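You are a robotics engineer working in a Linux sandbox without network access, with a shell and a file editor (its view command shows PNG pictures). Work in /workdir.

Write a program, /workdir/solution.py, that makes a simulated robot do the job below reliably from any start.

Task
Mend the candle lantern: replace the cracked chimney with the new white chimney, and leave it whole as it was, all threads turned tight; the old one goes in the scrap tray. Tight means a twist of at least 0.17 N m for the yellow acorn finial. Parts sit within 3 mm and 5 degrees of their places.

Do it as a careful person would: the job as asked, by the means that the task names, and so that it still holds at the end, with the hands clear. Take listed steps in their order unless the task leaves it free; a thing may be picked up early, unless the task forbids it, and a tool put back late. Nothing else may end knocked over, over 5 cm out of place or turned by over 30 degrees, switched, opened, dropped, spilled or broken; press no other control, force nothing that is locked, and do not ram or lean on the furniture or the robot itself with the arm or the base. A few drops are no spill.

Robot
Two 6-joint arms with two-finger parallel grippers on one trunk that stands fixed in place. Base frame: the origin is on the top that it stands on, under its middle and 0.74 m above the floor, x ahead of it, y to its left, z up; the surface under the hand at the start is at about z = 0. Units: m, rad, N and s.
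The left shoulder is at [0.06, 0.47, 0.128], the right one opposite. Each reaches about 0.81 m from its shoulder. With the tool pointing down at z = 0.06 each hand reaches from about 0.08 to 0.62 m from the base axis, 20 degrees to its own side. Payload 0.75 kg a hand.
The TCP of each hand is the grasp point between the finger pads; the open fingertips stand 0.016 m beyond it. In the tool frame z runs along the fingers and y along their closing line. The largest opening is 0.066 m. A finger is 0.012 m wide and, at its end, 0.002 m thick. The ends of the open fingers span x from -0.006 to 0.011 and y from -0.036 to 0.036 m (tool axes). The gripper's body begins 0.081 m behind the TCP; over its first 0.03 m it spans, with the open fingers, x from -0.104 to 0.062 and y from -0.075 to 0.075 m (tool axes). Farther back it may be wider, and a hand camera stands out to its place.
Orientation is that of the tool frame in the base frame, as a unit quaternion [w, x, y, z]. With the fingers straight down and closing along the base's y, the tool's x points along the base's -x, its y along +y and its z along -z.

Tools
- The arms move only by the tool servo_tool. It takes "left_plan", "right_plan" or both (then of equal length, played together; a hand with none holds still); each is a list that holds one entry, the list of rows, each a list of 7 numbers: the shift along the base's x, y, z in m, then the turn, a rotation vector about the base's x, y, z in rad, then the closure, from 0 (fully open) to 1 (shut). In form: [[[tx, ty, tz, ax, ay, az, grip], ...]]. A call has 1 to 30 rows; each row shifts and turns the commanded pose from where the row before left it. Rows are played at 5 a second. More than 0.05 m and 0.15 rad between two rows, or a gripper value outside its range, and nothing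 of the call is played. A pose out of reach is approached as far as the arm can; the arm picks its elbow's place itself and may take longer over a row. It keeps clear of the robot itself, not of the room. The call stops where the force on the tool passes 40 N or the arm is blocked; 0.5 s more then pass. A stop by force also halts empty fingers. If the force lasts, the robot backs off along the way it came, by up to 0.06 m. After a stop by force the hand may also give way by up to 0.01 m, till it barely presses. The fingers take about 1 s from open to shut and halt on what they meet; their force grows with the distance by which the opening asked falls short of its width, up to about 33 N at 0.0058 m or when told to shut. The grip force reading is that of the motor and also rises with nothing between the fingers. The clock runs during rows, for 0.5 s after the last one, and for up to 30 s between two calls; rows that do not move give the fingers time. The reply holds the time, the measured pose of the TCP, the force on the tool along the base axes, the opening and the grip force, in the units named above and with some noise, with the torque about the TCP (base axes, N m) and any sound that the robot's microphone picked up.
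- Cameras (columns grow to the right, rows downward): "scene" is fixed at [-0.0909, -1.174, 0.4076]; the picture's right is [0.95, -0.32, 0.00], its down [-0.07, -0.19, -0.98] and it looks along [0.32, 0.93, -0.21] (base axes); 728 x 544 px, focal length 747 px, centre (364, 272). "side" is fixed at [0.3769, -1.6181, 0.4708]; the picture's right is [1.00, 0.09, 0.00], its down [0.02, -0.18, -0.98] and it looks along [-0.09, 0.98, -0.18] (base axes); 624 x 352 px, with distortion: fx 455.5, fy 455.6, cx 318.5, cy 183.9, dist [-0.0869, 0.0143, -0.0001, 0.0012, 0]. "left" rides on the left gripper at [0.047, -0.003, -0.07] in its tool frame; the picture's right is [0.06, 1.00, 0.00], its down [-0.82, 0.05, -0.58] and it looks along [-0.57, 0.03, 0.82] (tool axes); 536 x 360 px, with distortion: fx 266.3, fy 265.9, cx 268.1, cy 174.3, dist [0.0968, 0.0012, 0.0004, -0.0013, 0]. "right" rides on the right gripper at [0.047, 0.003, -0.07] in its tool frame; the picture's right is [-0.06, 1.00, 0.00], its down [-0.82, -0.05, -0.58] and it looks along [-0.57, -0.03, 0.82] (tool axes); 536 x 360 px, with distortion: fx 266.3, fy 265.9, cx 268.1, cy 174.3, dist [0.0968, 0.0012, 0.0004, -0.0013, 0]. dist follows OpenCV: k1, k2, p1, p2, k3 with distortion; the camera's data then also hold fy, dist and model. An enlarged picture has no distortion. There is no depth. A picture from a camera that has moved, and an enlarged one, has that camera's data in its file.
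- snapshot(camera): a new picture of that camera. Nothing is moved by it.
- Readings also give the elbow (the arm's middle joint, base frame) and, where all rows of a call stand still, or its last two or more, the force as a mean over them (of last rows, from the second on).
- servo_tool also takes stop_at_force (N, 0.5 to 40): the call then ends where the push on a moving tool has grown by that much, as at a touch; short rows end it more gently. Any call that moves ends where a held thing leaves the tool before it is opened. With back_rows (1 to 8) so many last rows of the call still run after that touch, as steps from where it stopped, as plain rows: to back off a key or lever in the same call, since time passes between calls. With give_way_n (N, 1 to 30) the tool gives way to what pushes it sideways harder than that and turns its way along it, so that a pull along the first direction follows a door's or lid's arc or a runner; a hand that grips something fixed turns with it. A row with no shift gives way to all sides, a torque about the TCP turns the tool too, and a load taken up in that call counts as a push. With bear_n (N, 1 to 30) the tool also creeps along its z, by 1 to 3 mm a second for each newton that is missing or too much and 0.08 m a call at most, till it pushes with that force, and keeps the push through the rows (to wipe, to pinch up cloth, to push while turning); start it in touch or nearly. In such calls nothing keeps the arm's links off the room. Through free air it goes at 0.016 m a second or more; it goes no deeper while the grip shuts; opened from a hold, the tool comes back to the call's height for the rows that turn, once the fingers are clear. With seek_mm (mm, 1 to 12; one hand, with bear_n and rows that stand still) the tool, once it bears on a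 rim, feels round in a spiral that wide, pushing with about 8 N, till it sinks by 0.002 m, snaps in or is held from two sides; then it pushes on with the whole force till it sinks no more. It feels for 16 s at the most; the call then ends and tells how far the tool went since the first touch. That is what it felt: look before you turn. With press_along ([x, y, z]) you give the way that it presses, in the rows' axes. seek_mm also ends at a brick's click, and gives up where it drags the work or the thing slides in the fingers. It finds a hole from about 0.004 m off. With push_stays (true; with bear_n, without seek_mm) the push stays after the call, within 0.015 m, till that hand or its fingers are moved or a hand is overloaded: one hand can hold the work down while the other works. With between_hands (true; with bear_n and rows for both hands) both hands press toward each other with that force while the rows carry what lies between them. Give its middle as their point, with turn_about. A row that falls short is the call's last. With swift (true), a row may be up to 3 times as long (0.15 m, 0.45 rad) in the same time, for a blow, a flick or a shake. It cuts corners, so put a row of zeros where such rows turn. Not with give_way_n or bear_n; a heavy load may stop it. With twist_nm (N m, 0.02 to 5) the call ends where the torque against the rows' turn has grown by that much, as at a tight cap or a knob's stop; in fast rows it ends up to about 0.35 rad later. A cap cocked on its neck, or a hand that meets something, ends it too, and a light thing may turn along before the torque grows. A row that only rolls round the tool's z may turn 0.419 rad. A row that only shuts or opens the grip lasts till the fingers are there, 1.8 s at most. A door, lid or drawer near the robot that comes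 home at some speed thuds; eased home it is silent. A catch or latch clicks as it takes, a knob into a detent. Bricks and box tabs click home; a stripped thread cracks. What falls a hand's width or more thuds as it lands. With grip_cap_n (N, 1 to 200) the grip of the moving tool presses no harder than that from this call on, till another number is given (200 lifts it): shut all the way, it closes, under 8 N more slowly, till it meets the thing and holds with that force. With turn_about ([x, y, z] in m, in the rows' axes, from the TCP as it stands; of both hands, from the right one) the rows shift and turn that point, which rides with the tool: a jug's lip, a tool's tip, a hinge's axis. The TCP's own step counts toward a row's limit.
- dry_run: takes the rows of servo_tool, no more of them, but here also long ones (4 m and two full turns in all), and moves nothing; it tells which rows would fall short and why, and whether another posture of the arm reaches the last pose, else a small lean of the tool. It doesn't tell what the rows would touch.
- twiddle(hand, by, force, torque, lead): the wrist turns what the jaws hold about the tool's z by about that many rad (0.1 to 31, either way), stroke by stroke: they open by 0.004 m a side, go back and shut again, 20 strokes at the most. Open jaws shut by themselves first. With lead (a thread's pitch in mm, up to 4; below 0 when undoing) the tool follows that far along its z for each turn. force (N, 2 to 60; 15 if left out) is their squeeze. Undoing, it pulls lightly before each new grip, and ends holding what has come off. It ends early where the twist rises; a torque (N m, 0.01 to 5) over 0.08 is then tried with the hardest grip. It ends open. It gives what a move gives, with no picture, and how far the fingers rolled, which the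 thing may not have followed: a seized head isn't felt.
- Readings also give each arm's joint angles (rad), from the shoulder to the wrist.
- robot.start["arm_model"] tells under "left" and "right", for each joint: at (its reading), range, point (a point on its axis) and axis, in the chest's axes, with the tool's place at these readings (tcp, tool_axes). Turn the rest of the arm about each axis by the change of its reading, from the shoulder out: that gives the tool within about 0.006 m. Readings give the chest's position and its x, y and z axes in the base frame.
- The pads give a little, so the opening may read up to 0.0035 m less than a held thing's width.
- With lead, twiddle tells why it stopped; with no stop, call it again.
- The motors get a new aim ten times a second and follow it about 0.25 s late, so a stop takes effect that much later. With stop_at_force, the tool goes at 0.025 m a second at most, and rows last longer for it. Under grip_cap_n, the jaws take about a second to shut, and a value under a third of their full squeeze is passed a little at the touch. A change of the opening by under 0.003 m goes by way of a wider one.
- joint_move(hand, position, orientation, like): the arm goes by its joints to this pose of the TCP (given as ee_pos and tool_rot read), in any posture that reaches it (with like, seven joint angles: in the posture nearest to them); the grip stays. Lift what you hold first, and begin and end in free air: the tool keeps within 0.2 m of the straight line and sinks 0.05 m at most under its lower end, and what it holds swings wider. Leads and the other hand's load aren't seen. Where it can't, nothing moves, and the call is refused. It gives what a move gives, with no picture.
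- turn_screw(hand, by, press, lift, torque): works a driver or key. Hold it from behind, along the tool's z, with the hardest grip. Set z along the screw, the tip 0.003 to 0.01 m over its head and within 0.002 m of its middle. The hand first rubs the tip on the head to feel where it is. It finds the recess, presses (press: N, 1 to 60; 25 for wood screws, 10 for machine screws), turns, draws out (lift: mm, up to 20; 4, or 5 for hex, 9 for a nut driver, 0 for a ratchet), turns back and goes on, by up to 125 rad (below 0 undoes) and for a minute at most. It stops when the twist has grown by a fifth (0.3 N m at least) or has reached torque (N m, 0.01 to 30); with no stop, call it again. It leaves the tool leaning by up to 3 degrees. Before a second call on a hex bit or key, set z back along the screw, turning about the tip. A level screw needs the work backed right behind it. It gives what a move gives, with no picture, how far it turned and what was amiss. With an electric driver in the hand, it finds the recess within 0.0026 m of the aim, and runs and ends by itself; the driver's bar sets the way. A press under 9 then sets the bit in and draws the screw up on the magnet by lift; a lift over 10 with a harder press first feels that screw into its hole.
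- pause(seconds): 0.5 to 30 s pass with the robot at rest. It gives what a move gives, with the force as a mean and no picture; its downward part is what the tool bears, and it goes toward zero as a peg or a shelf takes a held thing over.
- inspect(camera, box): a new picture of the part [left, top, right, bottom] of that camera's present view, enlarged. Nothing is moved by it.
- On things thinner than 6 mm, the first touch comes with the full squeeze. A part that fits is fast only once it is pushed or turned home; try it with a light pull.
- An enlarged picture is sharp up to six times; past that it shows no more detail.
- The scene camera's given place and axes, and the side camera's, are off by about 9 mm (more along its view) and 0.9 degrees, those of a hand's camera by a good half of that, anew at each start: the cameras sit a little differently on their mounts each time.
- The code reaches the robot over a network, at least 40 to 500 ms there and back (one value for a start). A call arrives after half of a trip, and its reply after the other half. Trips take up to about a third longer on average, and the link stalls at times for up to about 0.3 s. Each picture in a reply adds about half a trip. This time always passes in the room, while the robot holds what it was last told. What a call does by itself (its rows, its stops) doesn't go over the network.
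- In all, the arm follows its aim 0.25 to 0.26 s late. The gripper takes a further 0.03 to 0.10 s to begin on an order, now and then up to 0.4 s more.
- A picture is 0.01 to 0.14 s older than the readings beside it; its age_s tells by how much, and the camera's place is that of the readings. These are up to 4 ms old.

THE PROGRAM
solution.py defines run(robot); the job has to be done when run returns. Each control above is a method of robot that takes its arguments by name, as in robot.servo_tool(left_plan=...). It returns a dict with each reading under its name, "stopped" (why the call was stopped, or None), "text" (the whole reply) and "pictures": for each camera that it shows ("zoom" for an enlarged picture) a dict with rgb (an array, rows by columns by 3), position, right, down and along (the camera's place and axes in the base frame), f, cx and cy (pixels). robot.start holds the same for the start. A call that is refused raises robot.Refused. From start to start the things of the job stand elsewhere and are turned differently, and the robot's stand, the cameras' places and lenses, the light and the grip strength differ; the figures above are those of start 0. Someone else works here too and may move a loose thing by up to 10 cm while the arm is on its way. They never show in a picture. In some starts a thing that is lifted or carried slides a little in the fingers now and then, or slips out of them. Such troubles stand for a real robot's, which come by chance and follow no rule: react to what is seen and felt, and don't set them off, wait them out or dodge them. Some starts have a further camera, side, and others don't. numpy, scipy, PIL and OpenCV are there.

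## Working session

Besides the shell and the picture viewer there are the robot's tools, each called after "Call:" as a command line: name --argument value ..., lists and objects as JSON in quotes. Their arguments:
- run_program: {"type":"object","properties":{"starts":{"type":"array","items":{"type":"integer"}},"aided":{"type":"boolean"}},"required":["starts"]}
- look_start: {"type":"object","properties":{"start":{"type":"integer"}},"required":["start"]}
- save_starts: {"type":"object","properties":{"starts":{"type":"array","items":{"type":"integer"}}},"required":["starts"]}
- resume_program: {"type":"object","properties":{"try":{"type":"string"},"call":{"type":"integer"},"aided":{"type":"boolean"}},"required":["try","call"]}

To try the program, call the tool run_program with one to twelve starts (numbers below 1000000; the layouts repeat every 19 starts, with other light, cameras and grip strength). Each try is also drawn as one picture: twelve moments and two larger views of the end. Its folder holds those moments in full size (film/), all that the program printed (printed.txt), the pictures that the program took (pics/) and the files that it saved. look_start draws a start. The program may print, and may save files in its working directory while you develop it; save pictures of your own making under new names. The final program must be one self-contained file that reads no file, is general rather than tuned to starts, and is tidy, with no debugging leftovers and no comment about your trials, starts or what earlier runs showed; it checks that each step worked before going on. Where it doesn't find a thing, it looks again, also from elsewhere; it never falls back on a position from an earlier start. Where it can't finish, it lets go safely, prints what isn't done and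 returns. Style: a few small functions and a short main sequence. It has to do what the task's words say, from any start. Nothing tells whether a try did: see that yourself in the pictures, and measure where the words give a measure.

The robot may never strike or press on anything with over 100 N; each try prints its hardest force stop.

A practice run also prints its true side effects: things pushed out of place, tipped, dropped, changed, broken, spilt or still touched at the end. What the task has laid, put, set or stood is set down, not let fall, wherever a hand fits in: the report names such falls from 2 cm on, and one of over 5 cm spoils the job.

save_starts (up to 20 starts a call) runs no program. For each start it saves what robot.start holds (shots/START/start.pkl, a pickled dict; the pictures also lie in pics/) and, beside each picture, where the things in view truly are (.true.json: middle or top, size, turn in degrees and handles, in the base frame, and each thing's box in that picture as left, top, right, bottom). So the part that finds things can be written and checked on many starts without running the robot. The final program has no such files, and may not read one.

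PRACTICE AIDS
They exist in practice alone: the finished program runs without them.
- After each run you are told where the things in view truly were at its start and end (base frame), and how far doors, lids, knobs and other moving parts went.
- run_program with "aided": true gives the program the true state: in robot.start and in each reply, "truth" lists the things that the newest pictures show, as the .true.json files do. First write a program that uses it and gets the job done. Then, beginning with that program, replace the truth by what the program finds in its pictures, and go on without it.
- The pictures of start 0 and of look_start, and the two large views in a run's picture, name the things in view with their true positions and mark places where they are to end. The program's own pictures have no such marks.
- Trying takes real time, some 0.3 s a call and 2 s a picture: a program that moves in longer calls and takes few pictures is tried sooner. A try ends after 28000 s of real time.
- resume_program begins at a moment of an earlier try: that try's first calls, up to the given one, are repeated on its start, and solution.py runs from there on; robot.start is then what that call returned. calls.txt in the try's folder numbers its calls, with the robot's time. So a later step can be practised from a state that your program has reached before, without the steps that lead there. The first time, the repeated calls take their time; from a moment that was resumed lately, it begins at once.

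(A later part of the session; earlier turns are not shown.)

```bash
cd /workdir && python3 - <<'P'
import numpy as np
cols=[]
for s in (62,63):
    R=[l.split() for l in open(f'runs/039_start{s}/log.txt') if l.startswith('CURVE')]
    h=len(R)//2; cols+=[R[:h],R[h:]]
for i in range(len(cols[0])):
    print(cols[0][i][1].ljust(6),cols[0][i][2].rjust(2),' | '.join('T%5.2f lag%4.0f F%3.0f w%4.1f y%4.0f L%4.0f'%(float(c[i][3]),1e3*(float(c[i][4])-float(c[i][5])),float(c[i][6]),1e3*float(c[i][7]),float(c[i][8]),float(c[i][9])) for c in cols))
P
```

```text
airoff  0 T-0.01 lag   2 F -0 w35.9 y   0 L   0 | T-0.04 lag   4 F  1 w36.0 y   0 L   0 | T-0.00 lag   3 F -1 w35.9 y   0 L   0 | T-0.00 lag  -2 F -0 w36.2 y   0 L   0
airoff  1 T-0.02 lag   6 F -1 w35.9 y   0 L   0 | T-0.03 lag   5 F  3 w36.0 y   0 L   0 | T 0.00 lag   5 F  0 w35.9 y   0 L   0 | T 0.01 lag  -5 F  0 w36.2 y   0 L   0
airoff  2 T-0.03 lag   0 F -1 w35.9 y   0 L   0 | T-0.03 lag   0 F -3 w36.0 y   0 L   0 | T 0.01 lag   3 F  0 w35.9 y   0 L   0 | T-0.02 lag   2 F -0 w36.2 y   0 L   0
airon   0 T 0.01 lag  -7 F  2 w35.9 y   0 L   0 | T-0.02 lag  -1 F  1 w36.0 y   0 L   0 | T 0.03 lag  -7 F  2 w35.9 y   0 L   0 | T 0.02 lag   7 F  1 w36.2 y   0 L   0
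airon   1 T 0.03 lag  -5 F -2 w35.9 y   0 L   0 | T 0.01 lag  -7 F  1 w36.0 y   0 L   0 | T 0.01 lag  -5 F  2 w35.9 y   0 L   0 | T-0.01 lag   5 F  2 w36.2 y   0 L   0
airon   2 T 0.01 lag  -6 F -1 w35.9 y   0 L   0 | T 0.01 lag  -5 F -3 w36.0 y   0 L   0 | T 0.03 lag  -3 F  1 w35.9 y   0 L   0 | T 0.03 lag   3 F -0 w36.2 y   0 L   0
off0    0 T-0.01 lag  -3 F 16 w23.7 y   0 L -96 | T-0.07 lag  10 F  8 w23.6 y   2 L -95 | T-0.08 lag  15 F 14 w24.0 y   2 L-114 | T-0.08 lag  -9 F  7 w23.5 y   1 L-113
off0    1 T 0.04 lag  -7 F 16 w23.6 y   0 L -96 | T-0.08 lag  13 F  5 w23.6 y   4 L -95 | T-0.08 lag  12 F  9 w24.0 y   4 L-114 | T-0.07 lag -12 F  2 w23.5 y   3 L-113
off0    2 T-0.04 lag  12 F 12 w23.6 y   0 L -96 | T-0.07 lag  15 F  4 w23.6 y   6 L -95 | T-0.07 lag  13 F 10 w24.0 y   6 L-114 | T-0.06 lag  -7 F  1 w23.5 y   6 L-113
off0    3 T-0.08 lag  12 F 13 w23.4 y   0 L -96 | T-0.05 lag  11 F  4 w23.6 y   8 L -95 | T-0.02 lag   8 F 14 w24.0 y   9 L-114 | T-0.03 lag  -5 F  5 w23.5 y   8 L-113
off0    4 T-0.11 lag  14 F 14 w23.4 y   2 L -96 | T-0.02 lag   6 F  4 w23.6 y  12 L -96 | T-0.07 lag   9 F  9 w24.0 y  11 L-114 | T-0.04 lag  -8 F  4 w23.5 y  10 L-113
off0    5 T-0.09 lag   8 F 16 w23.4 y   5 L -96 | T-0.03 lag   2 F  6 w23.6 y  14 L -96 | T-0.03 lag   8 F 10 w24.0 y  14 L-114 | T-0.04 lag  -6 F  5 w23.5 y  13 L-113
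off0    6 T-0.06 lag   7 F 10 w23.4 y   7 L -96 | T-0.05 lag   7 F  4 w23.6 y  16 L -96 | T-0.07 lag   9 F 10 w24.0 y  16 L-114 | T-0.03 lag  -2 F  2 w23.5 y  15 L-113
off0    7 T-0.04 lag   6 F 16 w23.4 y   9 L -96 | T-0.05 lag   7 F  6 w23.6 y  18 L -96 | T-0.05 lag   7 F 10 w24.0 y  18 L-114 | T-0.04 lag  -1 F  4 w23.5 y  18 L-113
off0    8 T-0.07 lag  13 F 12 w23.4 y  11 L -96 | T-0.04 lag   3 F  8 w23.6 y  21 L -96 | T-0.06 lag  11 F 12 w24.0 y  21 L-114 | T-0.02 lag  -4 F  5 w23.5 y  20 L-113
off0    9 T-0.06 lag   8 F 14 w23.4 y  13 L -96 | T-0.05 lag  14 F  1 w23.6 y  23 L -96 | T-0.06 lag   7 F 11 w24.0 y  23 L-114 | T-0.03 lag  -2 F  1 w23.5 y  22 L-113
off0   10 T-0.06 lag   8 F 16 w23.4 y  16 L -96 | T-0.03 lag  10 F  3 w23.6 y  25 L -96 | T-0.03 lag  12 F 12 w24.0 y  25 L-114 | T-0.02 lag  -2 F  5 w23.6 y  24 L-113
on      0 T 0.00 lag  -3 F 15 w23.4 y  13 L -95 | T 0.04 lag  -2 F  7 w23.6 y  23 L -96 | T 0.04 lag  -7 F 12 w24.0 y  24 L-114 | T 0.02 lag   3 F  2 w23.6 y  23 L-113
on      1 T 0.04 lag -11 F 13 w23.4 y  11 L -95 | T 0.04 lag  -7 F -1 w23.6 y  21 L -96 | T 0.04 lag  -7 F 13 w24.0 y  22 L-114 | T 0.01 lag   1 F  8 w23.6 y  21 L-113
on      2 T 0.03 lag  -2 F 13 w23.4 y   9 L -96 | T 0.03 lag  -7 F  1 w23.6 y  19 L -96 | T 0.04 lag  -5 F 11 w24.0 y  19 L-114 | T 0.00 lag   3 F  7 w23.6 y  19 L-113
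on      3 T 0.05 lag  -6 F 14 w23.4 y   7 L -96 | T 0.05 lag  -7 F  4 w23.6 y  17 L -96 | T 0.04 lag  -6 F  8 w24.0 y  17 L-114 | T 0.01 lag  -1 F  5 w23.6 y  17 L-113
on      4 T 0.06 lag  -7 F 14 w23.4 y   5 L -96 | T 0.05 lag  -5 F  2 w23.6 y  14 L -96 | T 0.03 lag  -5 F  9 w24.0 y  15 L-114 | T 0.00 lag  10 F  3 w23.6 y  15 L-113
on      5 T 0.09 lag -19 F 10 w23.4 y   3 L -96 | T 0.02 lag  -8 F  2 w23.6 y  12 L -96 | T 0.02 lag  -4 F 10 w24.0 y  13 L-114 | T 0.01 lag  11 F -0 w23.6 y  13 L-113
on      6 T 0.08 lag  -7 F 12 w23.4 y   0 L -96 | T 0.05 lag  -5 F -1 w23.6 y  10 L -96 | T 0.05 lag  -6 F  8 w24.0 y  11 L-114 | T 0.03 lag   8 F  3 w23.4 y  12 L-113
on      7 T 0.10 lag -12 F  9 w23.4 y  -1 L -96 | T 0.06 lag  -6 F  5 w23.6 y   8 L -96 | T 0.05 lag  -8 F 14 w23.7 y   9 L-114 | T 0.03 lag   9 F  0 w23.4 y  10 L-113
on      8 T 0.11 lag -15 F 11 w23.4 y  -3 L -96 | T 0.06 lag -10 F  2 w23.6 y   6 L -96 | T 0.05 lag -13 F 13 w23.7 y   7 L-114 | T 0.03 lag   7 F  4 w23.3 y   8 L-113
on      9 T 0.18 lag -22 F 11 w23.4 y  -5 L -96 | T 0.08 lag -11 F  4 w23.6 y   3 L -96 | T 0.04 lag  -7 F 13 w23.7 y   5 L-114 | T 0.06 lag  11 F  4 w23.4 y   7 L-113
on     10 T 0.14 lag -19 F 13 w23.4 y  -7 L -96 | T 0.10 lag  -9 F  2 w23.6 y   1 L -96 | T 0.07 lag -12 F 13 w23.7 y   4 L-114 | T 0.06 lag   5 F  4 w23.3 y   5 L-113
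on     11 T 0.20 lag -20 F 11 w23.4 y  -9 L -96 | T 0.12 lag  -9 F  2 w23.6 y  -1 L -96 | T-0.03 lag   2 F  9 w23.3 y   4 L-114 | T 0.09 lag  10 F  3 w23.3 y   4 L-113
on     12 T 0.18 lag -20 F 13 w23.4 y -11 L -96 | T 0.12 lag -11 F  7 w23.6 y  -3 L -96 | T 0.06 lag  -9 F 10 w23.7 y   4 L-114 | T 0.08 lag  10 F  2 w23.3 y   2 L-113
on     13 T 0.21 lag -29 F 10 w23.5 y -12 L -96 | T 0.13 lag -18 F  1 w23.6 y  -5 L -96 | T 0.08 lag  -9 F 10 w23.7 y   2 L-114 | T 0.07 lag   8 F  7 w23.3 y   0 L-113
on     14 T 0.24 lag -29 F 11 w23.5 y -13 L -96 | T 0.18 lag -13 F  3 w23.6 y  -7 L -96 | T 0.09 lag  -8 F  9 w23.7 y   1 L-114 | T 0.07 lag  16 F  4 w22.9 y  -1 L-113
on     15 T 0.15 lag -22 F 10 w23.5 y -13 L -96 | T 0.11 lag  -9 F  3 w23.6 y  -7 L -96 | T 0.06 lag  -6 F  9 w23.7 y   1 L-114 | T 0.04 lag  16 F  4 w22.9 y  -1 L-113
on     16 T 0.12 lag -18 F 10 w23.5 y -13 L -96 | T 0.09 lag  -8 F  3 w23.6 y  -7 L -96 | T 0.04 lag  -6 F 10 w23.7 y   1 L-114 | T 0.06 lag  15 F  3 w22.9 y  -1 L-113
on     17 T 0.08 lag -18 F  9 w23.5 y -13 L -96 | T 0.08 lag  -6 F  3 w23.6 y  -7 L -96 | T 0.04 lag  -4 F 10 w23.7 y   1 L-114 | T 0.05 lag  15 F  3 w22.9 y  -1 L-113
on     18 T 0.08 lag -16 F 10 w23.5 y -13 L -96 | T 0.07 lag  -6 F  4 w23.6 y  -7 L -96 | T 0.02 lag  -4 F 10 w23.7 y   1 L-114 | T 0.04 lag  13 F  4 w22.9 y  -1 L-113
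on     19 T 0.07 lag -16 F 10 w23.5 y -14 L -96 | T 0.05 lag  -6 F  4 w23.6 y  -7 L -96 | T 0.05 lag  -4 F 11 w23.7 y   1 L-114 | T 0.03 lag  13 F  5 w22.9 y  -1 L-113
off1    0 T-0.05 lag  10 F 12 w23.1 y -14 L -96 | T-0.14 lag  20 F  6 w23.6 y  -7 L -96 | T-0.08 lag  11 F  9 w23.7 y   3 L-114 | T-0.09 lag -13 F  1 w22.9 y  -1 L-112
off1    1 T-0.14 lag  13 F 10 w23.1 y -13 L -96 | T-0.10 lag  18 F  6 w23.6 y  -4 L -96 | T-0.08 lag   8 F 11 w23.7 y   5 L-114 | T-0.06 lag  -8 F  7 w22.9 y   2 L-112
off1    2 T-0.18 lag  16 F  7 w23.1 y -12 L -96 | T-0.10 lag  13 F  7 w23.6 y  -2 L -96 | T-0.05 lag  11 F 11 w23.7 y   7 L-114 | T-0.03 lag -11 F  0 w22.9 y   4 L-112
off1    3 T-0.21 lag  20 F 11 w23.1 y -11 L -96 | T-0.09 lag  15 F  7 w23.6 y   0 L -96 | T-0.06 lag   9 F 11 w23.7 y  10 L-114 | T-0.05 lag  -4 F  4 w22.9 y   7 L-112
off1    4 T-0.17 lag  18 F 10 w23.1 y  -9 L -96 | T-0.07 lag  16 F -1 w23.6 y   2 L -96 | T-0.06 lag   7 F 11 w23.7 y  12 L-114 | T-0.04 lag  -6 F  4 w22.9 y  10 L-112
off1    5 T-0.18 lag  18 F 10 w23.1 y  -7 L -96 | T-0.08 lag   9 F  4 w23.6 y   5 L -96 | T-0.05 lag   9 F  8 w23.7 y  14 L-114 | T-0.04 lag  -6 F  4 w23.2 y  12 L-112
off1    6 T-0.12 lag  14 F 13 w23.1 y  -5 L -96 | T-0.07 lag  11 F  6 w23.6 y   7 L -96 | T-0.04 lag  14 F  9 w23.7 y  16 L-114 | T-0.03 lag  -2 F  3 w23.1 y  15 L-112
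off1    7 T-0.12 lag  10 F 10 w23.1 y  -2 L -96 | T-0.04 lag  12 F  3 w23.6 y   9 L -96 | T-0.04 lag   5 F  9 w23.7 y  19 L-114 | T-0.03 lag   0 F  3 w23.1 y  18 L-112
off1    8 T-0.10 lag  10 F  9 w23.1 y  -1 L -95 | T-0.04 lag  12 F 10 w23.6 y  11 L -96 | T-0.06 lag   5 F  8 w23.7 y  21 L-114 | T-0.02 lag  -2 F  5 w23.1 y  21 L-112
off1    9 T-0.09 lag   7 F  9 w23.1 y   2 L -95 | T-0.04 lag   8 F -0 w23.6 y  14 L -96 | T-0.04 lag   5 F  9 w23.7 y  24 L-114 | T-0.03 lag  -1 F  3 w23.1 y  23 L-112
off1   10 T-0.07 lag  10 F  9 w23.1 y   4 L -95 | T-0.04 lag   8 F  9 w23.6 y  16 L -96 | T-0.02 lag   5 F 11 w23.7 y  26 L-114 | T-0.01 lag  -1 F  3 w23.1 y  26 L-112
off1   11 T-0.07 lag   8 F  8 w23.1 y   6 L -95 | T-0.05 lag   8 F  4 w23.6 y  18 L -96 | T-0.03 lag   6 F  9 w23.7 y  28 L-114 | T-0.05 lag  -5 F  5 w23.1 y  28 L-112
off1   12 T-0.03 lag   5 F  6 w23.1 y   9 L -95 | T-0.03 lag   8 F  0 w23.6 y  21 L -96 | T-0.03 lag  10 F  9 w23.7 y  30 L-114 | T-0.03 lag   1 F  5 w23.1 y  31 L-112
off1   13 T-0.04 lag   6 F  7 w23.1 y  11 L -95 | T-0.04 lag  10 F  6 w23.6 y  23 L -96 | T-0.07 lag  11 F  9 w23.7 y  33 L-114 | T-0.03 lag  -3 F  5 w23.1 y  33 L-112
off1   14 T-0.06 lag   6 F  7 w23.1 y  14 L -95 | T-0.03 lag   9 F  8 w23.6 y  25 L -96 | T-0.04 lag  11 F  9 w23.7 y  35 L-114 | T-0.03 lag  -2 F  6 w23.1 y  35 L-112
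off1   15 T-0.07 lag   9 F  8 w23.1 y  16 L -95 | T-0.04 lag   9 F  9 w23.6 y  27 L -96 | T-0.05 lag  11 F  9 w23.7 y  37 L-114 | T-0.01 lag  -2 F  0 w23.1 y  37 L-112
off1   16 T-0.05 lag   6 F  6 w23.1 y  18 L -95 | T-0.04 lag  11 F  3 w23.6 y  29 L -96 | T-0.04 lag   7 F 12 w23.7 y  40 L-114 | T-0.05 lag  -2 F  2 w23.1 y  40 L-112
off1   17 T-0.05 lag  11 F  9 w23.1 y  20 L -95 | T-0.02 lag   4 F  7 w23.6 y  32 L -96 | T-0.04 lag   9 F  8 w23.7 y  42 L-114 | T-0.05 lag  -2 F  8 w23.1 y  42 L-112
off1   18 T-0.06 lag  12 F  8 w23.1 y  23 L -95 | T-0.06 lag   7 F  9 w23.6 y  34 L -96 | T-0.03 lag   7 F  9 w23.7 y  44 L-114 | T-0.03 lag  -4 F  3 w23.1 y  44 L-112
off1   19 T-0.05 lag  14 F  8 w23.1 y  25 L -95 | T-0.03 lag   5 F  4 w23.6 y  36 L -96 | T-0.05 lag  10 F  8 w23.7 y  46 L-114 | T-0.01 lag  -4 F  6 w23.1 y  47 L-112
```

```bash
cd /workdir && grep -n "> regrip" -A8 runs/039_start63/log.txt | grep "pic" | head -3; ls runs/039_start63/pics | sed -n '14,24p'; python3 - <<'P'
import glob,cv2,numpy as np
fs=sorted(glob.glob('runs/039_start63/pics/*left.png')); print(len(fs),fs[8:14])
ims=[cv2.imread(f) for f in (fs[10],fs[12],fs[36],fs[40])]
cv2.imwrite('v/a.png',np.vstack([np.hstack([cv2.resize(i[90:270,170:370],None,fx=3,fy=3,interpolation=cv2.INTER_CUBIC) for i in ims[k:k+2]]) for k in (0,2)]))
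P
```

```text
249-        fit q=1.00 p[179.2  58.3 160.3] tilt[-0. -0.] yaw-114.6 pic 96
573-        fit q=0.98 p[133.9 -39.1 162.3] tilt[ 0. -0.] yaw-115.1 pic 397
013_left.png
017_left.json
017_left.png
026_right.json
026_right.png
030_right.json
030_right.png
033_right.json
033_right.png
037_right.json
037_right.png
62 ['runs/039_start63/pics/084_left.png', 'runs/039_start63/pics/089_left.png', 'runs/039_start63/pics/120_left.png', 'runs/039_start63/pics/129_left.png', 'runs/039_start63/pics/135_left.png', 'runs/039_start63/pics/140_left.png']
```

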